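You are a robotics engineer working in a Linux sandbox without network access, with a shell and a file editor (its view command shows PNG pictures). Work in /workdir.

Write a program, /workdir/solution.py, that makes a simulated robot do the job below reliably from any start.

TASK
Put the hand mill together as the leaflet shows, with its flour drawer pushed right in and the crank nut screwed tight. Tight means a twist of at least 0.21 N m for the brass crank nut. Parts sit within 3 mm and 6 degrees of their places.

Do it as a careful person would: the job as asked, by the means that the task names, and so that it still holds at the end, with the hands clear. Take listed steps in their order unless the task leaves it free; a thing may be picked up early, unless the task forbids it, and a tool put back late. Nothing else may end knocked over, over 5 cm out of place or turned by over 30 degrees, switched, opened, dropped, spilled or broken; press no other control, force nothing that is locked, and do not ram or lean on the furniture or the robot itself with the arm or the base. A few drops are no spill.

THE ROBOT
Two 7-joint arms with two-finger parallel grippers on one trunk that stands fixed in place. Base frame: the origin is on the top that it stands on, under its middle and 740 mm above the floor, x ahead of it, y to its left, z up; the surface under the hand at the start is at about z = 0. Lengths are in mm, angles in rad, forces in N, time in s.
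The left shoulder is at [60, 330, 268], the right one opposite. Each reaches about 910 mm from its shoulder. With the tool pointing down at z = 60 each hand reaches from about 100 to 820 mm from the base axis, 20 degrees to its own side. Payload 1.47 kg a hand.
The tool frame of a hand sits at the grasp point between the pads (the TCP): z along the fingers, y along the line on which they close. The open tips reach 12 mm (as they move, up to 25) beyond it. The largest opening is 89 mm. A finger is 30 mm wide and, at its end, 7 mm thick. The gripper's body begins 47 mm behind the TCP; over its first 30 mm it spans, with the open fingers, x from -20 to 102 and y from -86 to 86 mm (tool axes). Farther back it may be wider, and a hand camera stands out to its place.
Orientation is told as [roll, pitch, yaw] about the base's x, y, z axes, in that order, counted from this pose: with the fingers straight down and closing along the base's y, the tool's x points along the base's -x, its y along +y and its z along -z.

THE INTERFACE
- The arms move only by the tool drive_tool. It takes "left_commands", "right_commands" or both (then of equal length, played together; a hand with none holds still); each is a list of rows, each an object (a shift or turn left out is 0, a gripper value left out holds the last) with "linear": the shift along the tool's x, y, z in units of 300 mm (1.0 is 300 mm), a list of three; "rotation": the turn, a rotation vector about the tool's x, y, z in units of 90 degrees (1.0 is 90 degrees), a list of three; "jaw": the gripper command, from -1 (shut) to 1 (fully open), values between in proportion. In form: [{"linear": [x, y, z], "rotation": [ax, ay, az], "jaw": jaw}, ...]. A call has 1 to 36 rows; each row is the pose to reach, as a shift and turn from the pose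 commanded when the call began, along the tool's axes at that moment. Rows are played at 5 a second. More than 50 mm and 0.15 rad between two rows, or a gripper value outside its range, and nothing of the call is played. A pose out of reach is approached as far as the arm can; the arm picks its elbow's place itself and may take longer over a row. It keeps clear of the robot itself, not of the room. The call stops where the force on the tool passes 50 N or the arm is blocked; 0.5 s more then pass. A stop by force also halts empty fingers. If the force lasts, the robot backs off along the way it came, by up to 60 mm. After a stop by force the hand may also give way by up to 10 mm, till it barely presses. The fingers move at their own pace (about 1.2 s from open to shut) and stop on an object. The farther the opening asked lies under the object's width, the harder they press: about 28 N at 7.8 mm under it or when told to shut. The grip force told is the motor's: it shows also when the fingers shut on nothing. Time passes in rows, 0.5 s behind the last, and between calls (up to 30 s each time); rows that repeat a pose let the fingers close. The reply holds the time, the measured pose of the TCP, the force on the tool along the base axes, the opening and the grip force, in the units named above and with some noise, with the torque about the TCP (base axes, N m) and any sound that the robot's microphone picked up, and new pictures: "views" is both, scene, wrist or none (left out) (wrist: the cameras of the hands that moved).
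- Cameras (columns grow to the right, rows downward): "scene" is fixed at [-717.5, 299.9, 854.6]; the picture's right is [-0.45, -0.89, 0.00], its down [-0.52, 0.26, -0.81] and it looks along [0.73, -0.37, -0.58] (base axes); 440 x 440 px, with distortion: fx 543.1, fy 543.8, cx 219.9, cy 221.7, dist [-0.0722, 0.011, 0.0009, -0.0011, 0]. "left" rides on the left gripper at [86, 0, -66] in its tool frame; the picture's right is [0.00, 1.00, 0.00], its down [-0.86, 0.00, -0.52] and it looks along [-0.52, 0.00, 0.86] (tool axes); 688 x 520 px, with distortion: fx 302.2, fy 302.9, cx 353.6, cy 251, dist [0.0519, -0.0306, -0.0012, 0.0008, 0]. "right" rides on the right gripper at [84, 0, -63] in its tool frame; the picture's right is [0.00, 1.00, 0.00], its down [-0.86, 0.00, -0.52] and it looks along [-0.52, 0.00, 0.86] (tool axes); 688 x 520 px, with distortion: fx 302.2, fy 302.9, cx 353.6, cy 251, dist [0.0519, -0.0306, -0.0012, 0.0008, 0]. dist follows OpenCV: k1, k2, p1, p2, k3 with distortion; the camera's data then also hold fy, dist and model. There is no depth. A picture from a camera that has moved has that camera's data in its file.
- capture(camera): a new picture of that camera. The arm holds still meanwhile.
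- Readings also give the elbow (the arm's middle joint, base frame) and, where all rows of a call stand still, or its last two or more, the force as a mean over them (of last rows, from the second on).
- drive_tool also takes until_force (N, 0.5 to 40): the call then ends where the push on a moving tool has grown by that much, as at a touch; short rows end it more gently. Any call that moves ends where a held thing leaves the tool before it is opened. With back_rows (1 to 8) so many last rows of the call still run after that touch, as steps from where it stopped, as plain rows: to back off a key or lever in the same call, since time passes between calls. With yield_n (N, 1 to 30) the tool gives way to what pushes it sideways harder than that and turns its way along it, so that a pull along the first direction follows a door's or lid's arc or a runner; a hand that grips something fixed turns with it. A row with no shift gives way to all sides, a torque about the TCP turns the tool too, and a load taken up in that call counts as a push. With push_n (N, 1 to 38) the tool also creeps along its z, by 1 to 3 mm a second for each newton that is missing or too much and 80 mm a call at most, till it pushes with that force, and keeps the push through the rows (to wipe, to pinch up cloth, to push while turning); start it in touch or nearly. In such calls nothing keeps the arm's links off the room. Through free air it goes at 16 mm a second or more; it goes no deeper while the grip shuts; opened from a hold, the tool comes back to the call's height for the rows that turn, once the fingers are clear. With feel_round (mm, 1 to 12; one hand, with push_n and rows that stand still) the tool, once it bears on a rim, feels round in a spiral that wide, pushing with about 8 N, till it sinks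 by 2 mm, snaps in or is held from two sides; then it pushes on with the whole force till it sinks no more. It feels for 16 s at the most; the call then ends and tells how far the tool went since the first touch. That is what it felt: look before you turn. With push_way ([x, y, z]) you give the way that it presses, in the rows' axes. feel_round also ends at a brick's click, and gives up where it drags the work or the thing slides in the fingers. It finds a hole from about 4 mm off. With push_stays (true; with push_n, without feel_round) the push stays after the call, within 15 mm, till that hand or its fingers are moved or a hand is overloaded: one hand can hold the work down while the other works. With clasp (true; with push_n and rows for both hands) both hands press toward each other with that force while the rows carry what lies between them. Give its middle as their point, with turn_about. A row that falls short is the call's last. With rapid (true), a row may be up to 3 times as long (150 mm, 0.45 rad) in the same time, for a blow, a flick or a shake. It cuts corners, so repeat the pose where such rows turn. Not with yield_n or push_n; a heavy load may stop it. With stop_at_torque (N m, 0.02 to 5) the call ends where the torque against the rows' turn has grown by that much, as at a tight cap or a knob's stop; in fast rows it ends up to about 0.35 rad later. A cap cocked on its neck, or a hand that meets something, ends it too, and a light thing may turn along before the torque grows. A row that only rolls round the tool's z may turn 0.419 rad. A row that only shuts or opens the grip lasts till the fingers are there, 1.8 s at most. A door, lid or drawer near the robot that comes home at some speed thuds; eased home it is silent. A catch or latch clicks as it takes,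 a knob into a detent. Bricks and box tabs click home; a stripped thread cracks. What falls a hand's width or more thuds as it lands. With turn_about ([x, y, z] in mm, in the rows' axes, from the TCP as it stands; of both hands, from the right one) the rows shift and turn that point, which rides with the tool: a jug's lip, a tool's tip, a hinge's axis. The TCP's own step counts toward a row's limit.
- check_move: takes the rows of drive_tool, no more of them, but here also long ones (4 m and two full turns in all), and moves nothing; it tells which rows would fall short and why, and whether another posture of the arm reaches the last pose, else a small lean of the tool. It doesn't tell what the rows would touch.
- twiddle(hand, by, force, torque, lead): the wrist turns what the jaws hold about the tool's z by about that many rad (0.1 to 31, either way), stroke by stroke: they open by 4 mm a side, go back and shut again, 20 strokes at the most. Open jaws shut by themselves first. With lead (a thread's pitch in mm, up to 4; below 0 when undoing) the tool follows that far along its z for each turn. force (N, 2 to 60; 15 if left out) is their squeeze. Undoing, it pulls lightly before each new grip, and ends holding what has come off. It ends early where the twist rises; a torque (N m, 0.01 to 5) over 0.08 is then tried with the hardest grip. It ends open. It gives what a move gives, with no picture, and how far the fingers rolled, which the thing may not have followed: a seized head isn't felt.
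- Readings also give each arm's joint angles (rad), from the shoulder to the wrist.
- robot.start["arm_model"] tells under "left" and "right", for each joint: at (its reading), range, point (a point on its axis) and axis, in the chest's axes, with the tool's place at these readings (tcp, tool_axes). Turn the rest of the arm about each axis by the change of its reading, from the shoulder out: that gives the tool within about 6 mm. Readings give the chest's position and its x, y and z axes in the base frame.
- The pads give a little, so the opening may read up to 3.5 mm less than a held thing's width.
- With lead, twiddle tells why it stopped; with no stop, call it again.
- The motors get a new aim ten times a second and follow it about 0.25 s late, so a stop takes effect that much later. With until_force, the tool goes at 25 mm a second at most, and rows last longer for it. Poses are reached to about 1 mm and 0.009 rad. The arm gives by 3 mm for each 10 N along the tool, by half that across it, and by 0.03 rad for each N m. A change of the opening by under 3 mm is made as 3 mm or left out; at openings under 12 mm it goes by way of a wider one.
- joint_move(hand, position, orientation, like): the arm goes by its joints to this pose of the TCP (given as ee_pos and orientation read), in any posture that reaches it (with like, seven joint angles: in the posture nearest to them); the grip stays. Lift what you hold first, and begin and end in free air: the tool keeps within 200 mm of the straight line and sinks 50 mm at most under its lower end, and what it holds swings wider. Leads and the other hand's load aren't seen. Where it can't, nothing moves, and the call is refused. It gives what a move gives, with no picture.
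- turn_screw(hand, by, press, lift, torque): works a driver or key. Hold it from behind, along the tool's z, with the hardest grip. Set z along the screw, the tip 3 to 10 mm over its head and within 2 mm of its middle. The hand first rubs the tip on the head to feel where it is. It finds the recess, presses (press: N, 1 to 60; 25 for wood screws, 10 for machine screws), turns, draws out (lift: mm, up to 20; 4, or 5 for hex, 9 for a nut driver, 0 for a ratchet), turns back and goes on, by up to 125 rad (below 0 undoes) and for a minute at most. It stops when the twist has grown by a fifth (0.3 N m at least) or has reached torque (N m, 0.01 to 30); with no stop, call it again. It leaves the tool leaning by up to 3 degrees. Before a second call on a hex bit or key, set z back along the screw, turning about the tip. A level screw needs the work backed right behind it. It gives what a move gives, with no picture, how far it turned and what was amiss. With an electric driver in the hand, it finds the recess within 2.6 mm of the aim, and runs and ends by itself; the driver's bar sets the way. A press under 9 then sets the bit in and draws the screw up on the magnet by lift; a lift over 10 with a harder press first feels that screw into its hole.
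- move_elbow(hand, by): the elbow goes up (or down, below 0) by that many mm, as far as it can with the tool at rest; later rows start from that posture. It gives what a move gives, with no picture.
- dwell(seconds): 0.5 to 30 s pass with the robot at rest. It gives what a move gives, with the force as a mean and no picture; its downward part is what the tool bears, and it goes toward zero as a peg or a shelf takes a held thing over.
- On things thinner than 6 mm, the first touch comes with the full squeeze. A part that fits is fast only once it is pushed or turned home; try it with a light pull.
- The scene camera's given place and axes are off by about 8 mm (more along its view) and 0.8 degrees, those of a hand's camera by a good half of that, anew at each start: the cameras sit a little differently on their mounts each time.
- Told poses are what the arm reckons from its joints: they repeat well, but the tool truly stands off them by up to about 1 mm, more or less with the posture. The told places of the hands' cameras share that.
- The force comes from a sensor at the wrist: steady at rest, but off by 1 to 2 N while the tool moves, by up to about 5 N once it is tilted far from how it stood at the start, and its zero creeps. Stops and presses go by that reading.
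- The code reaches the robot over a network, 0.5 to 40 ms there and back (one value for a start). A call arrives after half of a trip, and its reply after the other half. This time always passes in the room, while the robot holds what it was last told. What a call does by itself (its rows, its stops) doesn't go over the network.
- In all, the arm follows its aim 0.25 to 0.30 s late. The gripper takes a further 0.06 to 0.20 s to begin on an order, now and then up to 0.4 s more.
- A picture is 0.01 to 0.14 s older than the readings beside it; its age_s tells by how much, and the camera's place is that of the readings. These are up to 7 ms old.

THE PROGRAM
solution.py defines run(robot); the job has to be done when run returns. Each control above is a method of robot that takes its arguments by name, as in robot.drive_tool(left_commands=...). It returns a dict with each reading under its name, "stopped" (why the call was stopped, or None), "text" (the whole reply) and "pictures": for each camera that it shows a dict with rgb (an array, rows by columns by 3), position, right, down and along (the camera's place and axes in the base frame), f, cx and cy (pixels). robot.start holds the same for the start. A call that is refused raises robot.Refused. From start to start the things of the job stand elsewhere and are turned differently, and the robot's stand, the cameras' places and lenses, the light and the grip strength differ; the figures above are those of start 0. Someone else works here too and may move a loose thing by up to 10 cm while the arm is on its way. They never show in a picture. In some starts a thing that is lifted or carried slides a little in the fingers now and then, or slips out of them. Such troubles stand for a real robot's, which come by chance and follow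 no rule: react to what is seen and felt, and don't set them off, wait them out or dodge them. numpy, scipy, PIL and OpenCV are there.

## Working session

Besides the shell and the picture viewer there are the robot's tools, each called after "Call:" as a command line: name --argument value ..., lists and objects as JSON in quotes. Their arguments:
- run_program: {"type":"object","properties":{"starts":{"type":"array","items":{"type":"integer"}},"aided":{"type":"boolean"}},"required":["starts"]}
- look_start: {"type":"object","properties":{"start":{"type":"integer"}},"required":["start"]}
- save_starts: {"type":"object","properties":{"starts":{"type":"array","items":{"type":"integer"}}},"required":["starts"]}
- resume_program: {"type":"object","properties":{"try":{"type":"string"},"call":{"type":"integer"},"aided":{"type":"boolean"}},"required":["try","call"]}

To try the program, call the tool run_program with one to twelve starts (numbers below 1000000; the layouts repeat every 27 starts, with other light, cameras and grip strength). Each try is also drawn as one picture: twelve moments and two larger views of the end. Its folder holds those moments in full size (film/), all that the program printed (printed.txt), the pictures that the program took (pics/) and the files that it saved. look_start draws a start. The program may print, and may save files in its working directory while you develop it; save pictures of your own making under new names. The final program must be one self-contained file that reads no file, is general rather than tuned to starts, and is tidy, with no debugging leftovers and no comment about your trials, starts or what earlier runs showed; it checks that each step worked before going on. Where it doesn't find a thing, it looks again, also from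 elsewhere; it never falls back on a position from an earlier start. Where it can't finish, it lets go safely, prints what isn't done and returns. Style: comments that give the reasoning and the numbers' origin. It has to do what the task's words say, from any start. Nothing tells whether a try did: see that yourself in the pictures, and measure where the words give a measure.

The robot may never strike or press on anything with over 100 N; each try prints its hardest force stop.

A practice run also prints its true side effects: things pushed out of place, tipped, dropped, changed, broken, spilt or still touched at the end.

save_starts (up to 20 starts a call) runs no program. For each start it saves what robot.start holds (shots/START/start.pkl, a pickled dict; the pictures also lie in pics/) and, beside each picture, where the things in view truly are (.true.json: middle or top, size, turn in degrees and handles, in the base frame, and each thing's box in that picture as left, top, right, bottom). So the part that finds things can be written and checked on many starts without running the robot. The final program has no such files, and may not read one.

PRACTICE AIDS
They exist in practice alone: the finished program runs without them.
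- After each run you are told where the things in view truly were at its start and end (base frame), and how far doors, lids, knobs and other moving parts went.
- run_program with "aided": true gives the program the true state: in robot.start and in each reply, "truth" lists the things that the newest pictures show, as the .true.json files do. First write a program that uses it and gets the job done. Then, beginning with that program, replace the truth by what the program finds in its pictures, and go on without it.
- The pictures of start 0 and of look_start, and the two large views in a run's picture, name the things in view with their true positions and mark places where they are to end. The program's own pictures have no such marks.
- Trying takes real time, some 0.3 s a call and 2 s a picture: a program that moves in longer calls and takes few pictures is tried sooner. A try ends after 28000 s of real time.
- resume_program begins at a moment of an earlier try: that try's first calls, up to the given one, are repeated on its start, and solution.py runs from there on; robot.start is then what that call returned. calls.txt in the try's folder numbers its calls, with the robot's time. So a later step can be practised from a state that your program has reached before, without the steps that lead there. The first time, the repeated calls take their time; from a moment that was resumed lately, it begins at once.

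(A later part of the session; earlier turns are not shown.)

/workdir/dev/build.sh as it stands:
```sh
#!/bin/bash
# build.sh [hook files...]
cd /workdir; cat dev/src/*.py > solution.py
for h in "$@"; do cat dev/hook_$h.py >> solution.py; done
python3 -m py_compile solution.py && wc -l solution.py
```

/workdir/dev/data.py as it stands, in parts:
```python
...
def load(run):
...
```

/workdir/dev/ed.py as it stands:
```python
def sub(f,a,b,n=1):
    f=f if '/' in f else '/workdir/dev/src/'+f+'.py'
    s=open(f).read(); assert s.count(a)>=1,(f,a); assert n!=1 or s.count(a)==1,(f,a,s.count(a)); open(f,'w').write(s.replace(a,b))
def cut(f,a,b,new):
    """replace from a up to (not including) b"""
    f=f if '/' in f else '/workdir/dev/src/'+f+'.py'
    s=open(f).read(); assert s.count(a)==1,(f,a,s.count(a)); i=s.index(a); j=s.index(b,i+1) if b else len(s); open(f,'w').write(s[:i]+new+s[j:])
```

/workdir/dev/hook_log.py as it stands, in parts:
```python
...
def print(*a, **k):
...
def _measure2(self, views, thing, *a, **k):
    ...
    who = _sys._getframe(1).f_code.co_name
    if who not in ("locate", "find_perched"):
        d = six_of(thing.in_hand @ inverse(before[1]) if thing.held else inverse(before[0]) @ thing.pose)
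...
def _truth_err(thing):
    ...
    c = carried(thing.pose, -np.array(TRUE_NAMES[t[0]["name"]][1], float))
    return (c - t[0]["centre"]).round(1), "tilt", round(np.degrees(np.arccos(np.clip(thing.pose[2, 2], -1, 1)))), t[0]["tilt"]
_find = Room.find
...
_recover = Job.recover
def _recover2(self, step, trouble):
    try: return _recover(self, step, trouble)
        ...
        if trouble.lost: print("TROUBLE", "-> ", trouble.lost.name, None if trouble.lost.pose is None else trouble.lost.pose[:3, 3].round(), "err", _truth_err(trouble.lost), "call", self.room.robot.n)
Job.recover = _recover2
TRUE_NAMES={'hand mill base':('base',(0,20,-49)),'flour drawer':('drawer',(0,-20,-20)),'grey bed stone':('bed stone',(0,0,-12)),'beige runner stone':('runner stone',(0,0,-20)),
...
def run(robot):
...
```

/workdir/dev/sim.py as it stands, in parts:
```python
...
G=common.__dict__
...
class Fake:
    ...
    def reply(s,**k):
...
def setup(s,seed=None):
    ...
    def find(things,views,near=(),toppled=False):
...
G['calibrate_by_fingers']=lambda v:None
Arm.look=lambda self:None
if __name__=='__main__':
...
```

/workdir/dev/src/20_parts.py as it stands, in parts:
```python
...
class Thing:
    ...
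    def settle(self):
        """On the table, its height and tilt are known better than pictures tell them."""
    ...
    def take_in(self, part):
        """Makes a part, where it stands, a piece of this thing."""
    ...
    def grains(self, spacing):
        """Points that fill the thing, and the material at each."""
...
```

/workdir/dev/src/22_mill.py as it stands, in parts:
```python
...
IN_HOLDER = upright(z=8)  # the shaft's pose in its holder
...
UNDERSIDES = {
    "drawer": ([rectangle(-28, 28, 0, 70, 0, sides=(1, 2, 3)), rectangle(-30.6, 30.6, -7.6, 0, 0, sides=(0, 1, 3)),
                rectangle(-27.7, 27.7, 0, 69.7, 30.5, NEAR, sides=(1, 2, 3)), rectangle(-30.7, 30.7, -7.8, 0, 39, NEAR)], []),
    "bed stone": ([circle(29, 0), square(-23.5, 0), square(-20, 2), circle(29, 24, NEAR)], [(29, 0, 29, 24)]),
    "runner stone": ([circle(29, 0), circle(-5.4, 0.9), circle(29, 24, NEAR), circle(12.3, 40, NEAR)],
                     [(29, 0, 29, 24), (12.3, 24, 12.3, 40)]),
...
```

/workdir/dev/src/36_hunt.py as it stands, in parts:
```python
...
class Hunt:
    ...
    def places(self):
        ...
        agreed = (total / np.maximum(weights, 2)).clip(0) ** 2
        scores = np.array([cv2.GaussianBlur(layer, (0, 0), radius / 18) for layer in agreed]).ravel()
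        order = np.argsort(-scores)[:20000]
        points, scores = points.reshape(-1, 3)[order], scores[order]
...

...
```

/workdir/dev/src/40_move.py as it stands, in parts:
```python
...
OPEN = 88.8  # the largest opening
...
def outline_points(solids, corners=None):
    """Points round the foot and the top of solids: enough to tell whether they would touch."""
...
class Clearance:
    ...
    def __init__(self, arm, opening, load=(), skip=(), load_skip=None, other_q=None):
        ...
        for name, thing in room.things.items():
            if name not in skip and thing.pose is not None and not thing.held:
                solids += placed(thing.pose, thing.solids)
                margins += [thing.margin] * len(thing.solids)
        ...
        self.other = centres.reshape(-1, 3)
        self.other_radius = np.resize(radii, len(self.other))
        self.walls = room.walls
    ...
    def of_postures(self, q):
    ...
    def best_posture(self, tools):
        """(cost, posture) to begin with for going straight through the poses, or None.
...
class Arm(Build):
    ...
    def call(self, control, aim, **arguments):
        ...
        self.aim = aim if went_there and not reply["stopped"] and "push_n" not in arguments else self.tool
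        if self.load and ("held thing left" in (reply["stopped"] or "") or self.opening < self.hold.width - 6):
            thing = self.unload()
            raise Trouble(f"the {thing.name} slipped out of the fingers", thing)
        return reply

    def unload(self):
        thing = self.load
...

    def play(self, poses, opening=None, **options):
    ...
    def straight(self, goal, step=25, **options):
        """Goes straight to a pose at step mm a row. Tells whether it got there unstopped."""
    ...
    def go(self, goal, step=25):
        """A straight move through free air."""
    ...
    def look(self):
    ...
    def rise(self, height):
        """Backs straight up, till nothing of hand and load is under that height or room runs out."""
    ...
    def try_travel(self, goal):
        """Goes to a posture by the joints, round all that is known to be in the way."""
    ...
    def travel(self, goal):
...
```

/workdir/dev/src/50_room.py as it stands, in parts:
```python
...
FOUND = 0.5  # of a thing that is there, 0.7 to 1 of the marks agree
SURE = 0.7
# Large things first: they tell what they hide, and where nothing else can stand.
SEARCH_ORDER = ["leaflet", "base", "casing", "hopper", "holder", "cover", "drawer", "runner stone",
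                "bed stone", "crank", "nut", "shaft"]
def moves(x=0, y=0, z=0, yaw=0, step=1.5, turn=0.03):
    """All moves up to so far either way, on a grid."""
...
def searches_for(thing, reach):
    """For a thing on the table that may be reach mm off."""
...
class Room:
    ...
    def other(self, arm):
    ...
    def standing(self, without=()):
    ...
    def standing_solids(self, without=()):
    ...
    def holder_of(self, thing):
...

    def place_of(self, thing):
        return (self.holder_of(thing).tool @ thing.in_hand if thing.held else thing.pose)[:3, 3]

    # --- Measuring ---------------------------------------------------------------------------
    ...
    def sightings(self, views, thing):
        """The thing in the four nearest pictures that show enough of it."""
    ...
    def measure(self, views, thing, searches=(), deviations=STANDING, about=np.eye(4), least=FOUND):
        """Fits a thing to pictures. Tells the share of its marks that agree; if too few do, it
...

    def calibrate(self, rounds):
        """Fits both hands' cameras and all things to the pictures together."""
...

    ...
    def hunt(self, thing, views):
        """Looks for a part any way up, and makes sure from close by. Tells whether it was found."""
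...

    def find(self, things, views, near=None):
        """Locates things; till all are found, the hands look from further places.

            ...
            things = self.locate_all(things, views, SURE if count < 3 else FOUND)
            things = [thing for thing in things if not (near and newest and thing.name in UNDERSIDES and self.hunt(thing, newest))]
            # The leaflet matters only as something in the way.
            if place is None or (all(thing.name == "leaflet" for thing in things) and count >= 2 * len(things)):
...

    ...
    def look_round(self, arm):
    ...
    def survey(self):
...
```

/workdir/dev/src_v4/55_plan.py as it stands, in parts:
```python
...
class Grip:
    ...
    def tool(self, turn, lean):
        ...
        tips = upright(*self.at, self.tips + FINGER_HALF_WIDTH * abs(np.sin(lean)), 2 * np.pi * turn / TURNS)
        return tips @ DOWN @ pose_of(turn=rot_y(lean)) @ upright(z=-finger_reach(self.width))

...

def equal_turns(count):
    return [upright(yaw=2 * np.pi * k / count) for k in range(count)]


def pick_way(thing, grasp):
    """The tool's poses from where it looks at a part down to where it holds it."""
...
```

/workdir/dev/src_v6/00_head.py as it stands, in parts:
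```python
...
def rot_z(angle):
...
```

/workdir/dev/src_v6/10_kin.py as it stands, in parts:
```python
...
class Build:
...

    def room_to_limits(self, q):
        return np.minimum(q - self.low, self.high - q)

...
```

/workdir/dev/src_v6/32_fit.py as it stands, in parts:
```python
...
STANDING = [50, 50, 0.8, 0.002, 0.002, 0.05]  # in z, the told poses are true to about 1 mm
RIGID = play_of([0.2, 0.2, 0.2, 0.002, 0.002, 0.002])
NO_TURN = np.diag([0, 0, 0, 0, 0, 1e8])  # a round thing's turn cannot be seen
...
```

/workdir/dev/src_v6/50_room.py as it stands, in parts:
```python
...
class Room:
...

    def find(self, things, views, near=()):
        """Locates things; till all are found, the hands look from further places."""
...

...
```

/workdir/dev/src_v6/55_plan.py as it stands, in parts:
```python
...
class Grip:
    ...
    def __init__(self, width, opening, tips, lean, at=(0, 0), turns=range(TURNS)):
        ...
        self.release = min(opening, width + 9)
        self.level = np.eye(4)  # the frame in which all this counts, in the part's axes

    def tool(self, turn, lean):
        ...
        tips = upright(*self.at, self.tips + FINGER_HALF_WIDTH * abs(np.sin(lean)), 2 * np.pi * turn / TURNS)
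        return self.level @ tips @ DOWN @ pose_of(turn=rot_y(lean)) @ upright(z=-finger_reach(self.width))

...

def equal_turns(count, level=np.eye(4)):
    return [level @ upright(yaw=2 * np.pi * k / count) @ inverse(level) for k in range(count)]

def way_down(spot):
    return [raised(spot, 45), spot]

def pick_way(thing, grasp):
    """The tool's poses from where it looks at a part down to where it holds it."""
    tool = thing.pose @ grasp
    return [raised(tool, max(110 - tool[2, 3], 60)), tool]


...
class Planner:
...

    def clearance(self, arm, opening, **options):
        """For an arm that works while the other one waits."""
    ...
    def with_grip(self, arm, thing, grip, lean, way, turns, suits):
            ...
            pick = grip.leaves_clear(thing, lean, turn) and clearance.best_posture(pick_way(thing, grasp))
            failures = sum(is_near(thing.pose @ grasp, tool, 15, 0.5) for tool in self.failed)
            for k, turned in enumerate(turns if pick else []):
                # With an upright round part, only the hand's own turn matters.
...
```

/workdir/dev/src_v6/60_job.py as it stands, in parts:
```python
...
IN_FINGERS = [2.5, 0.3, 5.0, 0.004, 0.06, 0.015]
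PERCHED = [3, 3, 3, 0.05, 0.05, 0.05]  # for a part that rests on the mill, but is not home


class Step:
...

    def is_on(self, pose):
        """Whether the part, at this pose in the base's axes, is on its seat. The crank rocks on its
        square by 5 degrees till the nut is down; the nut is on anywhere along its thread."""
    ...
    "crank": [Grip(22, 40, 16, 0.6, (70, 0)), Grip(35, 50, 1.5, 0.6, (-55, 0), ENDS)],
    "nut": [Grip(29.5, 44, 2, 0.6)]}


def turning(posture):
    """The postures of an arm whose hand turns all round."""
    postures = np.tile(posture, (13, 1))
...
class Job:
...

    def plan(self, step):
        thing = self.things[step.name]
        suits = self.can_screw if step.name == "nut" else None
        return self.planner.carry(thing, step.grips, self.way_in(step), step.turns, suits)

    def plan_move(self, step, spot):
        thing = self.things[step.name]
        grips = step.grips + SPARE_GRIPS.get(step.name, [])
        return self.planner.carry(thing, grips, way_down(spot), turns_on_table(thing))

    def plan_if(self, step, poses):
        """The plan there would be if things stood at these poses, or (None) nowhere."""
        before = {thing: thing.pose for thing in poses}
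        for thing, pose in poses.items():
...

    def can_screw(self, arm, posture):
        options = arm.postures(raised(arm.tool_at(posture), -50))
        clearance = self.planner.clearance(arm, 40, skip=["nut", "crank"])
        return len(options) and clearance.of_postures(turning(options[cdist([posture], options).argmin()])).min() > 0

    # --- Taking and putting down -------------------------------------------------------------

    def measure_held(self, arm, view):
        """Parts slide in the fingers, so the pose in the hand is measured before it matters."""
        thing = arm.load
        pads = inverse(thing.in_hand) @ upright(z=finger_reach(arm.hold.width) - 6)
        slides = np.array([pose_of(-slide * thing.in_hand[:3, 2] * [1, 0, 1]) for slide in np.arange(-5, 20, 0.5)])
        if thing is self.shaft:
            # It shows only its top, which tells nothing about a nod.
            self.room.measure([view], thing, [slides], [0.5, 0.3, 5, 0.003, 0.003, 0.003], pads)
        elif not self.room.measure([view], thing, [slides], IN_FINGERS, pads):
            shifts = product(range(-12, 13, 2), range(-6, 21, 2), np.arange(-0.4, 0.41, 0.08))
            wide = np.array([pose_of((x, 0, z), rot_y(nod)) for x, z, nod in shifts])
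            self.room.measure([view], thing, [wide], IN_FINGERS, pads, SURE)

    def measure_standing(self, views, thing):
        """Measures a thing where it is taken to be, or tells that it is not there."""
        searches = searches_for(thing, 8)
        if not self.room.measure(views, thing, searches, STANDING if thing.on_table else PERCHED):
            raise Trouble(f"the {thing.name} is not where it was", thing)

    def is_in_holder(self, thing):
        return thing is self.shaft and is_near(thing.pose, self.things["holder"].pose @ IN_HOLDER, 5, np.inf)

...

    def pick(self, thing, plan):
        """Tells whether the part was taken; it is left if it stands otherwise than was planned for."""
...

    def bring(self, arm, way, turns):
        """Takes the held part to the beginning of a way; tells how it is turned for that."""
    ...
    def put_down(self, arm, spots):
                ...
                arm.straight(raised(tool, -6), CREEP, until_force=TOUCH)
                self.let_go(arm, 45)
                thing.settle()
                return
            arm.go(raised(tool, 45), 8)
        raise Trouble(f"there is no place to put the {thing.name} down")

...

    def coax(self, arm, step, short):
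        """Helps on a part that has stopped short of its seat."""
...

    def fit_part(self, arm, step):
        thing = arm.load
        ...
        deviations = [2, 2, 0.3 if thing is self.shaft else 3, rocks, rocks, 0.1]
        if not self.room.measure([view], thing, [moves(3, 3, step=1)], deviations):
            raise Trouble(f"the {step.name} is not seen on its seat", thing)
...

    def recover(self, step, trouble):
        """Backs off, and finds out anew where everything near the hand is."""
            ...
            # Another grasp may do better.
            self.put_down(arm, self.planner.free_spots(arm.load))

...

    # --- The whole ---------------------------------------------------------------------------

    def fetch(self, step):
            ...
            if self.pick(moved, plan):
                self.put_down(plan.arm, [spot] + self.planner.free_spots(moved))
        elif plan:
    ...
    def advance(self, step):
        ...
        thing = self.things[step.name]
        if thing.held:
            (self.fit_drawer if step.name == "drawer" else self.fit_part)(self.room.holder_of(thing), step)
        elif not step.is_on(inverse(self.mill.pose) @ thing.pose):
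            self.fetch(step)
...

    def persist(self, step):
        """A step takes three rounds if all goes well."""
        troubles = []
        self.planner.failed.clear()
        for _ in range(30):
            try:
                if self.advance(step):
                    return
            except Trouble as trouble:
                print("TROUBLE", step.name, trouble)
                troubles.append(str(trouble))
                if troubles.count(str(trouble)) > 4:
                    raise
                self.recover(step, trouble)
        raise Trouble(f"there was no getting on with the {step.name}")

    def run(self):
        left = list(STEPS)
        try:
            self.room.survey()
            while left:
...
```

```bash
cd /workdir/dev; cp -r src src_v7; cat > src/57_right.py <<'E'


# ---------------------------------------------------------------------------------------------
# A part that has fallen over: one hand takes it as it lies, the other takes it over from its top
# ---------------------------------------------------------------------------------------------
X, Y, Z = range(3)
# Where a part can be held: its width there, a point midway between the pads, and the axis along
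# which they close. On a round part the same holds all round.
PINCHES = {
    "drawer": [(56, (0, y, 15), X) for y in (17, 55)] + [(78, (x, 31, 15), Y) for x in (22, -22)]
              + [(30, (x, y, 15), Z) for x, y in ((26, 55), (-26, 55), (0, 68))],
    "bed stone": [(58, (0, 0, 12), Y), (24, (20, 0, 12), Z)],
    "runner stone": [(58, (0, 0, 12), Y), (24, (23, 0, 12), Z)],
    "casing": [(84, (0, 0, 33), Y), (66, (37, 0, 33), Z)],
    "cover": [(62, (0, 0, 3.5), Y), (84, (0, 0, 11), Y), (8, (37, 0, 11), Z)],
    "hopper": [(36, (0, 0, 7), Y)],
    "shaft": [(14.2, (0, 0, z), Y) for z in (62, 40)],
    "crank": [(16, (35, 0, 2.5), Y), (5, (35, 0, 2.5), Z), (35, (-55, 0, 7.5), Y), (15, (-55, 0, 7.5), Z),
              (25, (0, 0, 6), Y), (12, (0, 0, 6), Z), (22, (70, 0, 28), X), (22, (70, 0, 28), Y)],
    "nut": [(17.4, (0, 0, 2), Y), (29.5, (0, 0, 7.5), Y)]}


def swept_hand(grasp, shut, opening):
    """Centres and radii of the spheres of a hand as it holds, and as it comes or goes, open."""
    spheres = np.concatenate([hand_spheres(shut)] + [hand_spheres(opening) - [0, 0, back, 0] for back in (0, 20, 40, 60)])
    return carried(grasp, spheres[:, :3]), spheres[:, 3] + 3 * (spheres[:, 3] > 10)


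def gaps_between(one, other):
    return cdist(one[0], other[0]) - one[1][:, None] - other[1]


def can_stand_up(thing, grip, grasp):
    """Whether the hand itself can put the part down upright. The shaft cannot stand."""
    centres, radii = swept_hand(grasp, grip.width, grip.release)
    return thing.name != "shaft" and grasp[2, 2] < -np.cos(0.85) and (centres[:, 2] - radii).min() > 0.5


class Righting:
    def __init__(self, planner, thing, grips):
        """grips: those for the hand that takes over, best first."""
        self.planner, self.room, self.thing = planner, planner.room, thing
        self.takes = []
        for (rank, grip), lean in product(enumerate(grips), (0, 0.2, -0.2, 0.4, -0.4)):
            for turn in grip.turns:
                if abs(lean) < grip.lean + 0.01 and grip.leaves_clear(thing, lean, turn):
                    grasp = grip.tool(turn, lean)
                    self.takes.append((0.4 * rank + 3 * abs(lean), grip, grasp, swept_hand(grasp, grip.width, grip.opening)))

    def takes_from(self, pinch, give):
        """(cost, grip, grasp) for which the second hand keeps off the first. Pads square a part
        one way only, so they should cross: the first pair then tells what the second cannot."""
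        giving = swept_hand(give, pinch.width, pinch.release)
        return ((cost + 5 * abs(give[:3, 1] @ grasp[:3, 1]), grip, grasp) for cost, grip, grasp, taking in self.takes
                if gaps_between(giving, taking).min() > 3.5)

    def pinches(self):
        """(cost, grip, grasps) for each side from which a hand may come down on a pinch. The
        grasps begin with the one that has the pinch best inside the pads."""
        thing, found = self.thing, []
        level = np.arctan2(thing.pose[2, 1], thing.pose[2, 0])
        spins = [np.eye(4)] if thing.symmetry == 1 else upright(yaw=level) @ equal_turns(TURNS)
        offsets = sorted(product((0, 7, -7, 12, -12), (12, 8, 5, 2)), key=lambda offset: abs(offset[0]) - offset[1])
        for width, point, axis in PINCHES[thing.name]:
            grip = Grip(width, min(width + 20, OPEN), 0, 0)
            for spin, angle, flip in product(spins, np.arange(24) * np.pi / 12, (0, np.pi)):
                frame = spin @ pose_of(point, np.roll(np.eye(3), axis - Y, 0) @ rot_y(angle) @ rot_z(flip))
                _, roll, down = (thing.pose @ frame)[2, :3]
                if down < -0.5 and abs(roll) < 0.45:
                    lever = np.linalg.norm(frame[:3, 3] - thing.middle)
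                    found.append((1.5 * tilt_of(thing.pose @ frame) + 2 * abs(roll) + lever / 50, grip,
                                  [frame @ upright(side, 0, depth - finger_reach(width)) for side, depth in offsets]))
        return sorted(found, key=first)

    def fits(self, grip, grasp):
        """Whether the hand keeps off the table and the rest of the part, and the part can then be stood up."""
        centres, radii = swept_hand(grasp, grip.width + 4, grip.opening)
        return ((Solids(self.thing.solids).distance(centres) - radii[:, None]).min() > 0.8
                and (carried(self.thing.pose, centres)[:, 2] - radii).min() > 1.5
                and (can_stand_up(self.thing, grip, grasp) or any(self.takes_from(grip, grasp))))

    def plan(self):
        """For taking the part as it lies, or None."""
        thing, plans = self.thing, []
        for cost, grip, grasps in self.pinches():
            if len(plans) > 8:
                break
            rank, grasp = next(((k, each) for k, each in enumerate(grasps) if self.fits(grip, each)), (0, None))
            for arm in self.room.arms * (grasp is not None):
                pick = self.planner.clearance(arm, grip.opening, skip=[thing.name]).best_posture(pick_way(thing, grasp))
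                if pick:
                    total = cost + 0.05 * rank + pick[0] + 2 * self.planner.failures(thing.pose @ grasp)
                    plans.append(Plan(total, arm, grip, grasp, pick[1]))
        return min(plans, key=first, default=None)

    def meeting_places(self, giver):
        """(cost, the part's pose, grip, grasp) for random meetings before the chest that both arms reach."""
        give, taker, found = inverse(self.thing.in_hand), self.room.other(giver), []
        takes = sorted(self.takes_from(giver.hold, give), key=first)[:8]
        for turn in Rotation.random(2500, giver.random).as_matrix() if takes else []:
            cost, grip, take = takes[giver.random.integers(len(takes))]
            pose = pose_of(giver.random.uniform([200, -220, 160], [540, 220, 480]), turn)
            tools = pose @ give, pose @ take
            # No hand points up much, and the arms do not cross.
            if max(tool[2, 2] for tool in tools) < 0.4 and (tools[0] - tools[1])[1, 2] * giver.shoulder[1] < 0:
                cost += sum(arm.strain(arm.postures(tool @ upright(z=-30))).min(initial=np.inf)
                            for arm, tool in zip((giver, taker), tools))
                # Should the part fall, then best from low down.
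                found.append((cost + pose[2, 3] / 300, pose, grip, take))
        return sorted(found, key=first)[:80]

    def meetings(self, giver):
        """(the giver's posture, the other arm's plan) for handing the held part over, best first."""
        thing, taker, give = self.thing, self.room.other(giver), inverse(self.thing.in_hand)
        loaded = self.planner.clearance(giver, giver.hold.release, load=placed(thing.in_hand, thing.solids))
        for cost, pose, grip, take in self.meeting_places(giver):
            giving = loaded.best_posture(way_along(pose @ give)[::-1])
            taking = giving and self.planner.clearance(taker, grip.opening, skip=[thing.name]).best_posture(way_along(pose @ take))
            if taking:
                gaps = gaps_between(giver.spheres(giving[1], hand_spheres(giver.opening)),
                                    taker.spheres(taker.posture_near(taking[1], pose @ take), hand_spheres(grip.opening)))
                if min(gaps[:len(LINKS)].min(), gaps[:, :len(LINKS)].min()) > 45:
                    yield giving[1], Plan(cost, taker, grip, take, taking[1])
E
cat > /tmp/e.py <<'E'
from ed import *
sub('10_kin','''    def room_to_limits(self, q):''','''    def posture_near(self, q, tool):
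        """The posture in which a short straight move from q reaches a pose; q if none does."""
        options = self.postures(tool)
        return options[cdist([q], options).argmin()] if len(options) else q

    def room_to_limits(self, q):''')
sub('40_move','''            if name not in skip and thing.pose is not None and not thing.held:
                solids += placed(thing.pose, thing.solids)''','''            if name not in skip and thing.pose is not None and thing is not arm.load:
                solids += placed(room.pose_now(thing), thing.solids)''')
sub('40_move','''        self.other_radius = np.resize(radii, len(self.other))''','''        # The robot itself stops the arms when their links' spheres are still 20 mm apart.
        self.other_radius = np.resize(radii + 14 * (radii > 40), len(self.other))''')
sub('40_move','''        if self.load and ("held thing left" in (reply["stopped"] or "") or self.opening < self.hold.width - 6):
            thing = self.unload()
            raise Trouble(f"the {thing.name} slipped out of the fingers", thing)
''','''        told = "held thing left" in (reply["stopped"] or "")
        for arm in self.room.arms:
            if arm.load and (told or arm.opening < arm.hold.width - 6):
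                thing = arm.unload()
                raise Trouble(f"the {thing.name} slipped out of the fingers", thing)
''')
sub('50_room','''    def place_of(self, thing):
        return (self.holder_of(thing).tool @ thing.in_hand if thing.held else thing.pose)[:3, 3]
''','''    def pose_now(self, thing):
        return self.holder_of(thing).tool @ thing.in_hand if thing.held else thing.pose

    def place_of(self, thing):
        return self.pose_now(thing)[:3, 3]
''')
sub('50_room','''    def calibrate(self, rounds):''','''    def check(self, views, thing):
        """Measures a thing that should be within 8 mm of its pose; tells whether it is."""
        if thing.fallen:
            level = pose_of(thing.middle, thing.pose[:3, :3].T)
            return self.measure(views, thing, [moves(8, 8, yaw=0.07, step=1, turn=0.07)], LYING, level, GLIMPSED)
        return self.measure(views, thing, searches_for(thing, 8), STANDING if thing.on_table else PERCHED)

    def calibrate(self, rounds):''')
sub('50_room','''SURE = 0.7
''','''SURE = 0.7
GLIMPSED = 0.35  # enough where a thing was felt or seen a moment ago
''')
sub('32_fit','''RIGID = play_of''','''LYING = [50, 50, 0.8, 0.02, 0.02, 0.05]
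PERCHED = [3, 3, 3, 0.05, 0.05, 0.05]  # for a part that rests on the mill, but is not home
RIGID = play_of''')
sub('60_job','''PERCHED = [3, 3, 3, 0.05, 0.05, 0.05]  # for a part that rests on the mill, but is not home
''','''IN_OTHER_FINGERS = [2.5, 1.5, 2.5, 0.008, 0.05, 0.015]  # each arm stands up to 1 mm off its readings
''')
sub('50_room','def find(self, things, views, near=None):','def find(self, things, views, near=()):')
sub('50_room','''            things = [thing for thing in things if not (near and newest and thing.name in UNDERSIDES and self.hunt(thing, newest))]
''','''            if near and newest:
                things = [thing for thing in things
                          if not (thing.name in UNDERSIDES and (thing.fallen or count) and self.hunt(thing, newest))]
''')
sub('36_hunt','''        scores = np.array([cv2.GaussianBlur(layer, (0, 0), radius / 18) for layer in agreed]).ravel()
''','''        # The pictures are taken from over the likeliest place.
        likely = 1 / (1 + (offsets[:, None] ** 2 + offsets ** 2) / 400 ** 2)
        scores = np.array([likely * cv2.GaussianBlur(layer, (0, 0), radius / 18) for layer in agreed]).ravel()
''')
sub('55_plan','''        self.level = np.eye(4)  # the frame in which all this counts, in the part's axes
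''','')
sub('55_plan','return self.level @ tips','return tips')
cut('55_plan','def equal_turns','def way_down','''def equal_turns(count):
    return [upright(yaw=2 * np.pi * k / count) for k in range(count)]


''')
sub('55_plan','''def pick_way(thing, grasp):
    """The tool's poses from where it looks at a part down to where it holds it."""
    tool = thing.pose @ grasp
    return [raised(tool, max(110 - tool[2, 3], 60)), tool]
''','''def way_along(tool):
    return [tool @ upright(z=-75), tool]


def pick_way(thing, grasp):
    """The tool's poses from where it looks at a part down to where it holds it."""
    tool = thing.pose @ grasp
    return way_along(tool) if thing.fallen else [raised(tool, max(110 - tool[2, 3], 60)), tool]
''')
sub('55_plan','''    def clearance(self, arm, opening, **options):''','''    def failures(self, tool):
        return sum(is_near(tool, failed, 15, 0.5) for failed in self.failed)

    def clearance(self, arm, opening, **options):''')
sub('55_plan','''            failures = sum(is_near(thing.pose @ grasp, tool, 15, 0.5) for tool in self.failed)
''','''            failures = self.failures(thing.pose @ grasp)
''')
# job
sub('60_job','''    "nut": [Grip(29.5, 44, 2, 0.6)]}
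''','''    "nut": [Grip(29.5, 44, 2, 0.6)]}
# And those that leave room for another hand's fingers.
SPARING_GRIPS = {"drawer": [Grip(56, 70, 8, 0.4, (0, 55), SIDES)],
                 "nut": [Grip(29.5, 44, tips, 0.0) for tips in (8, 12.5)]}
''')
cut('60_job','    def plan(self, step):','    def plan_move','''    def plan(self, step):
        thing = self.things[step.name]
        suits = self.can_screw if step.name == "nut" else None
        plan = self.planner.carry(thing, step.grips, self.way_in(step), step.turns, suits)
        if thing.fallen and not (plan and plan.cost < 2 * EASY):
            return self.righting(step).plan() or plan
        return plan

    def righting(self, step):
        grips = step.grips + SPARING_GRIPS.get(step.name, []) + SPARE_GRIPS.get(step.name, [])
        return Righting(self.planner, self.things[step.name], grips)

''')
cut('60_job','    def can_screw','    # --- Taking and putting down','''    def can_screw(self, arm, posture):
        tool = raised(arm.tool_at(posture), -50)
        clearance = self.planner.clearance(arm, 40, skip=["nut", "crank"])
        return len(arm.postures(tool)) and clearance.of_postures(turning(arm.posture_near(posture, tool))).min() > 0

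    def spots_for(self, thing):
        """Where a held part may be put; if nowhere else, then back where it was taken from."""
        spots = [self.things["holder"].pose @ IN_HOLDER] if thing is self.shaft else self.planner.free_spots(thing)
        return spots + [thing.pose]

''')
cut('60_job','    def measure_held(self','    def is_in_holder','''    def measure_held(self, arm, view):
        """Parts slide down in the fingers, so the pose in the hand is measured before it matters."""
        thing, pads = arm.load, arm.pads()
        slides = np.array([pose_of(-slide * arm.tool[2, :3] * [1, 0, 1]) for slide in np.arange(-5, 20, 0.5)])
        if thing is self.shaft and not thing.fallen:
            # It mirrors its surroundings and shows only its top, which tells nothing about a nod.
            self.room.measure([view], thing, [slides], [0.5, 0.3, 5, 0.003, 0.003, 0.003], pads)
        elif not self.room.measure([view], thing, [slides], IN_FINGERS, pads):
            shifts = product(range(-12, 13, 2), range(-6, 21, 2), np.arange(-0.4, 0.41, 0.08))
            wide = np.array([pose_of((x, 0, z), rot_y(nod)) for x, z, nod in shifts])
            self.room.measure([view], thing, [wide], IN_FINGERS, pads, SURE)

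    def measure_standing(self, views, thing):
        """Measures a thing where it is taken to be, or tells that it is not there."""
        if not self.room.check(views, thing):
            raise Trouble(f"the {thing.name} is not where it was", thing)

''')
sub('40_move','''    def unload(self):''','''    def pads(self):
        """The middle of the pads' hold, in the held thing's axes."""
        return inverse(self.load.in_hand) @ upright(z=finger_reach(self.hold.width) - 6)

    def unload(self):''')
sub('60_job','''        return thing is self.shaft and is_near(thing.pose, self.things["holder"].pose @ IN_HOLDER, 5, np.inf)''',
'''        return thing is self.shaft and not thing.fallen and apart(thing.pose, self.things["holder"].pose @ IN_HOLDER) < 5''')
cut('60_job','    def pick(self, thing, plan):','    def bring(self','''    def close_on(self, thing, plan, way):
        """Takes the open hand along its way to a part and shuts it; tells the part's pose in the hand."""
        arm, (above, tool) = plan.arm, way
        arm.go(above)
        if arm.straight(tool, 4, until_force=TOUCH):
            arm.grip(0)
            if abs(arm.opening - plan.grip.width) < 3.5:
                # Closing centres the part between the pads.
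                return pose_of((inverse(arm.tool) @ tool)[:3, 3] * [1, 0, 1]) @ inverse(plan.grasp)
            arm.grip(plan.grip.opening)
        arm.go(above, 8)
        raise Trouble(f"the fingers did not get round the {thing.name}", thing)

    def pick(self, thing, plan):
        """Tells whether the part was taken; it is left if it stands otherwise than was planned for."""
        arm, planned = plan.arm, thing.pose
        arm.hold = plan.grip
        self.planner.failed.append(planned @ plan.grasp)
        self.room.make_way_for(arm)
        arm.grip(plan.grip.opening)
        arm.travel(plan.posture)
        self.measure_loose(arm.look(), thing)
        if not is_near(thing.pose, planned, 8, 0.15):
            self.planner.failed.pop()
            return False
        way = pick_way(thing, plan.grasp)
        thing.in_hand, arm.load = self.close_on(thing, plan, way), thing
        arm.go(way[0], 8)
        self.measure_held(arm, arm.look())
        return True

    def hand_over(self, giver, step):
        thing, taker = giver.load, self.room.other(giver)
        self.room.make_way_for(giver)
        plan = next((plan for posture, plan in self.righting(step).meetings(giver) if giver.try_travel(posture)), None)
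        if not plan:
            raise Trouble(f"the hands cannot meet to turn the {thing.name} over")
        self.measure_held(giver, giver.look())
        taker.hold = plan.grip
        taker.grip(plan.grip.opening)
        taker.travel(plan.posture)
        hover = taker.aim
        try:
            view = taker.look()
            view.tool = giver.tool  # The part rides on that tool.
            self.room.measure([view], thing, [moves(3, 1, 3, step=1)], IN_OTHER_FINGERS, giver.pads())
            thing.in_hand = self.close_on(thing, plan, way_along(self.room.pose_now(thing) @ plan.grasp))
        except Trouble:
            taker.grip(plan.grip.opening)
            taker.go(hover, 8)
            taker.travel(taker.home)
            self.room.last_arm = giver
            raise
        giver.load, taker.load, thing.fallen = None, thing, False
        giver.grip(giver.hold.release)
        giver.go(way_along(giver.aim)[0], 8)
        giver.travel(giver.home)
        self.measure_held(taker, taker.look())

''')
sub('60_job','''                self.let_go(arm, 45)
                thing.settle()
                return''','''                self.let_go(arm, 45)
                thing.pose = spot @ turned
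                if thing.on_table:
                    thing.settle()
                return''')
cut('60_job','    def coax(self','    def fit_part(self','''    def coax(self, arm, step, short, sweep):
        """Helps on a part that has stopped short of its seat."""
        push = {"push_way": (arm.aim[:3, :3].T @ [0, 0, -1]).tolist()}
        if step.is_on_rim(short):
            arm.play([arm.aim] * 4, push_n=9, feel_round=4, **push)
            return
        if -8 < short - step.square < 3:
            # Its square may be turned off the socket, and stand on it or in its chamfer.
            axis = upright(*self.room.place_of(arm.load))
            angles = sweep * np.sin(np.linspace(0, 2 * np.pi, 37)[1:])
            arm.play([axis @ upright(yaw=angle) @ inverse(axis) @ arm.aim for angle in angles], push_n=5, **push)
        # It may rub on one side of a close fit.
        arm.play([arm.aim] * 10, push_n=8, yield_n=2, **push)

    def lower_home(self, arm, step):
        """Brings the held part to its seat; where it catches, lifts it and takes aim anew."""
        turned, felt = self.bring_to_mill(arm, step), np.eye(4)
        for attempt in range(4):
            above, home = self.take_aim(arm, step, turned)
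            aimed = (home @ arm.load.in_hand)[:2, 3]
            arm.go(felt @ raised(home, step.entry - step.seat + 4), 8)
            # On the rim, a second look comes before feeling round.
            last, short = np.inf if attempt else step.entry - step.seat, self.lower(arm, step)
            while SEATED < short < last - 2:
                # A sweep of 45 degrees either way finds any square; the base's would not turn along after.
                self.coax(arm, step, short, 0.8 if attempt and step.host != "base" else 0.12)
                last, short = short, self.lower(arm, step)
            if short <= SEATED:
                return
            # The camera may be 2 mm off each time; a part that has entered tells where the axis is.
            felt = upright(*(self.room.place_of(arm.load)[:2] - aimed).clip(-3, 3) * (not step.is_on_rim(short)))
            arm.go(raised(arm.aim, above[2, 3] - arm.aim[2, 3]), 6)
        raise Trouble(f"the {step.name} does not go in")

''')
sub('60_job','''    def is_on(self, pose):
        """Whether the part, at''','''    def is_on_rim(self, short):
        """For a part that has stopped so far over its seat."""
        return short > self.entry - self.seat - 2

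    def is_on(self, pose):
        """Whether the part, at''')
sub('60_job','[moves(3, 3, step=1)], deviations):','[moves(3, 3, step=1)], deviations, least=GLIMPSED):')
cut('60_job','    def recover(self','    # --- The whole','''    def recover(self, step, lost):
        """Backs off, and finds out anew where the lost things are, and all that is near the hand."""
        room, arm = self.room, self.room.last_arm
        if not arm.load and arm.hold:
            arm.grip(max(arm.opening, arm.hold.release))
        arm.rise(150)
        views = room.look_round(arm)
        lost = [thing for thing in room.standing() if thing in lost]
        # What rests on the mill or in the holder goes where that goes.
        riders = [thing for thing in room.standing(lost) if not (thing.on_table or thing.fallen)]
        hosts = [self.things["holder"] if self.is_in_holder(thing) else self.mill for thing in riders]
        places = [inverse(host.pose) @ thing.pose for thing, host in zip(riders, hosts)]
        missing = [thing for thing in room.standing(riders + lost)
                   if apart(thing.pose, arm.tool) < 400 and room.sightings(views, thing) and not room.check(views, thing)]
        for thing in lost:
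            if thing.on_table or thing.fallen or not self.find_perched(thing, step, views):
                thing.fallen = thing.name in UNDERSIDES and not thing.on_table
                missing.insert(0, thing)
        room.find(missing, views, [thing.pose[:2, 3] for thing in missing[:2]])
        for thing, host, place in zip(riders, hosts, places):
            thing.pose = host.pose @ place
        if arm.load and self.mill not in lost and (arm.load is not self.shaft or self.shaft.fallen):
            # Another grasp may do better.
            self.put_down(arm, self.spots_for(arm.load))

    def give_up(self, left, trouble):
        print(f"Not done: {', '.join(step.name for step in left)} ({trouble}).")
        for arm in self.room.arms:
            try:
                if arm.load:
                    self.put_down(arm, self.spots_for(arm.load))
                arm.rise(150)
            except Trouble as further:
                print(f"Also, {further}.")

''')
sub('60_job','self.put_down(arm, self.planner.free_spots(arm.load))','self.put_down(arm, self.spots_for(arm.load))')
sub('60_job','[spot] + self.planner.free_spots(moved)','[spot] + self.spots_for(moved)')
sub('60_job','''        if thing.held:
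            (self.fit_drawer if step.name == "drawer" else self.fit_part)(self.room.holder_of(thing), step)
        elif not''','''        arm = self.room.holder_of(thing)
        if arm and arm.hold in step.grips:
            thing.fallen = False
            (self.fit_drawer if step.name == "drawer" else self.fit_part)(arm, step)
        elif arm and thing.fallen and not can_stand_up(thing, arm.hold, inverse(thing.in_hand)):
            self.hand_over(arm, step)
        elif arm:
            self.put_down(arm, self.spots_for(thing))
        elif not''')
cut('60_job','    def persist(self','    def run(self):','''    def persist(self, step):
        """A step takes three rounds if all goes well."""
        troubles, fresh = [], []
        self.planner.failed.clear()
        for _ in range(40):
            try:
                if fresh:
                    self.recover(step, [trouble.lost for trouble in fresh])
                    fresh.clear()
                if self.advance(step):
                    return
            except Trouble as trouble:
                print("TROUBLE", step.name, trouble)
                troubles.append(str(trouble))
                fresh.append(trouble)
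                if troubles.count(str(trouble)) > 4:
                    raise
        raise Trouble(f"there was no getting on with the {step.name}")

''')
sub('/workdir/dev/hook_log.py','("locate", "find_perched")','("locate", "find_perched", "locate_fallen")')
cut('/workdir/dev/hook_log.py','def _recover2','Job.recover = _recover2','''def _recover2(self, step, lost):
    try: return _recover(self, step, lost)
    finally:
        for th in set(lost) - {None}: print("TROUBLE", "-> ", th.name, None if th.pose is None else th.pose[:3, 3].round(), _truth_err(th), "call", self.room.robot.n)
''')
sub('/workdir/dev/hook_log.py','return (c - t[0]["centre"]).round(1), "tilt", round(np.degrees(np.arccos(np.clip(thing.pose[2, 2], -1, 1)))), t[0]["tilt"]',
 'return f"""err {(c - t[0]["centre"]).round()} tilt {round(np.degrees(np.arccos(np.clip(thing.pose[2, 2], -1, 1))))}/{t[0]["tilt"]}"""')
E
PYTHONPATH=. python3 /tmp/e.py && ./build.sh log && python3 sim.py 0 25
```

```text
2843 solution.py
0 calls 245 22 s
25 calls 260 19 s
```

```bash
cd /workdir/dev; cat > sim2.py <<'E'
"""Offline: every part topples once, at a random place on its way; tests the planning of the righting."""
import sim; from sim import *
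def rest(th,rng):
    P=outline_points(th.solids,48); c=th.grains(2)[0].mean(0); h=lambda d:((P-c)@d.T).max(0)
    while True:
        d=rng.normal(size=3); d/=np.linalg.norm(d)
        for s in np.geomspace(0.1,0.002,120):
            D=np.r_[[d],d+rng.normal(0,s,(20,3))]; D/=np.linalg.norm(D,axis=1,keepdims=True); d=D[h(D).argmin()]
        if d[2]>-0.99 and not (th.name=='shaft' and abs(d[2])>0.5): break
    R=rot_z(rng.uniform(0,7))@Rotation.align_vectors([[0,0,-1]],[d])[0].as_matrix()
    return pose_of(-R@c+[0,0,h(d[None])[0]],R)
def topple(job,th,rng):
    a=th.pose[:2,3]; b=job.mill.pose[:2,3]; r=rest(th,rng); e=job.room.table_edges
    feet=[drum(60,0,100,*x.shoulder[:2]) for x in job.room.arms]; S=Solids(MAST+feet+job.room.standing_solids([th]))
    for _ in range(500):
        p=upright(*(a+rng.random()*(b-a)+rng.normal(0,50,2)))@r; pts=carried(p,np.r_[outline_points(th.solids),th.grains(6)[0]])
        if S.distance(pts).min()>1 and (pts[:,:2]@e[:,:2].T+e[:,2]).max()<0: th.pose=p; th.fallen=True; return S.distance(pts).min()
if __name__=='__main__':
    only=[a for a in sys.argv[1:] if not a[0].isdigit()]
    for a in [a for a in sys.argv[1:] if a[0].isdigit()]:
        s,_,seed=a.partition('.'); job,rb,TP=setup(int(s)); rng=np.random.default_rng([int(s),int(seed or 0)]); job.room.survey(); out=[]
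        for step in STEPS:
            th=job.things[step.name]; t=time.time(); note=[]; own=th.pose
            gap=topple(job,th,rng)
            if only and step.name.split()[0] not in only: th.pose=own; th.fallen=False
            tilt=round(np.degrees(np.arccos(np.clip(th.pose[2,2],-1,1)))); at=th.pose[:2,3].round()
            for f in ('pick','hand_over','put_down'):
                def w(*x,f=f): note.append(f[0:2]+('*' if f=='pick' and x[0] is not th else '')); return getattr(Job,f)(job,*x)
                setattr(job,f,w)
            G['print']=lambda *x,**k: note.append('['+str(x[-1])+']') if x[0]=='TROUBLE' else None
            try: job.persist(step)
            except Trouble as x:
                print('  FAIL',a,step.name,tilt,at,'gap',round(gap),x,len(note),flush=True); note=[]
                for arm in job.room.arms:
                    if arm.load: arm.unload()
                th.pose=own; th.fallen=False; job.persist(step); note=['FAIL']
            out.append(f"{step.name[:3]}{tilt}:{','.join(dict.fromkeys(note) if len(note)>8 else note)}({time.time()-t:.0f})")
        print(a,' '.join(out),flush=True)
E
export OMP_NUM_THREADS=1 OPENBLAS_NUM_THREADS=1; (timeout 560 python3 sim2.py 0 1 2 > /tmp/s1.txt 2>&1 & timeout 560 python3 sim2.py 3 4 5 > /tmp/s2.txt 2>&1; wait); cat /tmp/s1.txt /tmp/s2.txt
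```

```text
Traceback (most recent call last):
  File "/workdir/dev/sim2.py", line 31, in <module>
    try: job.persist(step)
         ~~~~~~~~~~~^^^^^^
  File "<string>", line 2710, in persist
  File "<string>", line 2686, in advance
  File "/workdir/dev/sim2.py", line 28, in w
    def w(*x,f=f): note.append(f[0:2]+('*' if f=='pick' and x[0] is not th else '')); return getattr(Job,f)(job,*x)
                                                                                             ~~~~~~~~~~~~~~^^^^^^^^
  File "<string>", line 2259, in hand_over
AttributeError: 'NoneType' object has no attribute 'tool' and no __dict__ for setting new attributes
Traceback (most recent call last):
  File "/workdir/dev/sim2.py", line 31, in <module>
    try: job.persist(step)
         ~~~~~~~~~~~^^^^^^
  File "<string>", line 2710, in persist
  File "<string>", line 2686, in advance
  File "/workdir/dev/sim2.py", line 28, in w
    def w(*x,f=f): note.append(f[0:2]+('*' if f=='pick' and x[0] is not th else '')); return getattr(Job,f)(job,*x)
                                                                                             ~~~~~~~~~~~~~~^^^^^^^^
  File "<string>", line 2259, in hand_over
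AttributeError: 'NoneType' object has no attribute 'tool' and no __dict__ for setting new attributes
```

```bash
cd /workdir/dev; sed -i 's/^Arm.look=lambda self:None/Arm.look=lambda self:FakeRoom()/' sim.py
export OMP_NUM_THREADS=1 OPENBLAS_NUM_THREADS=1; (timeout 560 python3 sim2.py 0 1 2 > /tmp/s1.txt 2>&1 & timeout 560 python3 sim2.py 3 4 5 > /tmp/s2.txt 2>&1; wait); cat /tmp/s1.txt /tmp/s2.txt | cut -c1-400
```

```text
  FAIL 0 runner stone 136 [ 334. -439.] gap 127 there is no free way for the runner stone 7
  FAIL 0 shaft 90 [ 507. -316.] gap 25 there is no free way for the shaft 7
  FAIL 0 nut 90 [ 296. -105.] gap 67 the right arm found no free way 10
0 dra173:pi,ha,pu,pi(5) bed90:pi(3) run136:FAIL(4) cas180:pi,ha(3) cov180:pi,ha(3) hop56:pi(2) sha90:FAIL(4) cra90:pi,ha,pu,pi(4) nut90:FAIL(49)
1 dra173:pi,ha,pu,pi(3) bed90:pi,ha(2) run136:pi,ha(3) cas90:pi,ha(4) cov180:pi,ha(4) hop56:pi(10) sha90:pi,ha(3) cra167:pi,ha,pu,pi(5) nut90:pi,ha,pu,pi(13)
  FAIL 2 cover 180 [ 191. -267.] gap 7 there is no free way for the cover 7
2 dra173:pi,ha,pu,pi(3) bed90:pi(1) run180:pi,ha(4) cas90:pi,ha(3) cov180:FAIL(6) hop56:pi(1) sha90:pi,ha(3) cra167:pi,ha,pu,pi(3) nut180:pi,ha,pu,pi(9)
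3 dra90:pi,ha,pu,pi(2) bed180:pi,ha(2) run90:pi(2) cas90:pi(2) cov180:pi,ha(3) hop56:pi(1) sha90:pi,ha(2) cra90:pi,ha,pu,pi(4) nut180:pi,ha,pu,pi(5)
4 dra173:pi,ha,pu,pi(3) bed90:pi(1) run136:pi,ha(3) cas90:pi,ha(5) cov180:pi,ha(2) hop56:pi(3) sha90:pi,ha(5) cra167:pi,ha,pu,pi(3) nut90:pi,ha,pu,pi(9)
  FAIL 5 bed stone 90 [ 531. -378.] gap 6 there is no free way for the bed stone 7
  FAIL 5 hopper 180 [ 567. -324.] gap 16 there is no free way for the hopper 7
  FAIL 5 shaft 90 [ 497. -319.] gap 10 there is no free way for the shaft 7
5 dra90:pi,ha(2) bed90:FAIL(4) run90:pi(1) cas90:pi(1) cov180:pi,ha(3) hop180:FAIL(5) sha90:FAIL(3) cra90:pi,ha,pu,pi(3) nut180:pi,ha,pu,pi(9)
```

```bash
cd /workdir/dev; cat > t_on.py <<'E'
import sim; from sim import *
for s in map(int,sys.argv[1:]):
    job,rb,TP=setup(s); job.room.survey(); out=[]
    for step in STEPS[:6]:
        th=job.things[step.name]; th.pose=job.way_in(step)[-1] if step.name!='drawer' else job.mill.pose@DrawerStep.HOME; job.take_in(th)
    step=STEPS[6]; g=step.grips[0]; th=job.shaft; way=job.way_in(step)
    for arm in job.room.arms:
        o=[]
        for lean in (0,.2,-.2,.4,-.4,.6,-.6):
            c=[p[0] for t in range(0,16,2) for p in [job.planner.to_place(arm,th,g,g.tool(t,lean),way)] if p]
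            o.append(str(len(c)))
        out.append(arm.name[0]+' '+''.join(o))
    print(s,job.mill.pose[:2,3].round(),th.pose[:2,3].round(),*out,flush=True)
E
export OMP_NUM_THREADS=1 OPENBLAS_NUM_THREADS=1; (python3 t_on.py $(seq 0 13) > /tmp/s1.txt 2>&1 & python3 t_on.py $(seq 14 26) > /tmp/s2.txt 2>&1; wait); cat /tmp/s1.txt /tmp/s2.txt | cut -c1-200
```

```text
0 [ 204. -236.] [ 626. -238.] r 8868676 l 0000000
1 [414. 136.] [ 134. -204.] r 8775544 l 8888888
2 [ 298. -333.] [ 649. -240.] r 8888888 l 0001111
3 [ 461. -146.] [ 590. -253.] r 8888888 l 8555544
4 [ 416. -129.] [ 723. -341.] r 8888888 l 8775544
5 [ 377. -343.] [ 707. -301.] r 8888888 l 0001111
6 [ 284. -365.] [ 635. -407.] r 8888888 l 0000011
7 [ 286. -132.] [ 591. -355.] r 8888888 l 6665544
8 [ 452. -188.] [ 648. -367.] r 8888888 l 0444433
9 [ 285. -264.] [ 743. -299.] r 8888888 l 0011222
10 [ 399. -119.] [ 673. -323.] r 8888888 l 8886644
11 [311. -66.] [ 575. -390.] r 8888888 l 8887766
12 [376. -68.] [ 663. -242.] r 8888888 l 8888866
13 [ 331. -151.] [ 565. -365.] r 8888888 l 8774433
14 [ 108. -135.] [ 420. -592.] r 8888787 l 0000000
15 [ 309. -263.] [ 693. -387.] r 8888888 l 0122222
16 [ 222. -141.] [ 483. -352.] r 8888888 l 0021424
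17 [ 282. -236.] [ 675. -360.] r 8888888 l 0021222
18 [ 340. -255.] [ 424. -499.] r 8888888 l 0333333
19 [ 381. -176.] [ 722. -302.] r 8888888 l 8664433
20 [402. -93.] [ 759. -263.] r 8888888 l 8887744
21 [ 303. -273.] [ 719. -328.] r 8888888 l 0012222
22 [ 421. -115.] [ 459. -398.] r 8888888 l 8886644
23 [ 349. -139.] [ 519. -426.] r 8888888 l 8884444
24 [ 409. -149.] [ 718. -339.] r 8888888 l 8775544
25 [ 271. -212.] [ 649. -348.] r 8888888 l 0021233
26 [ 453. -111.] [ 717. -296.] r 8888888 l 8665555
```

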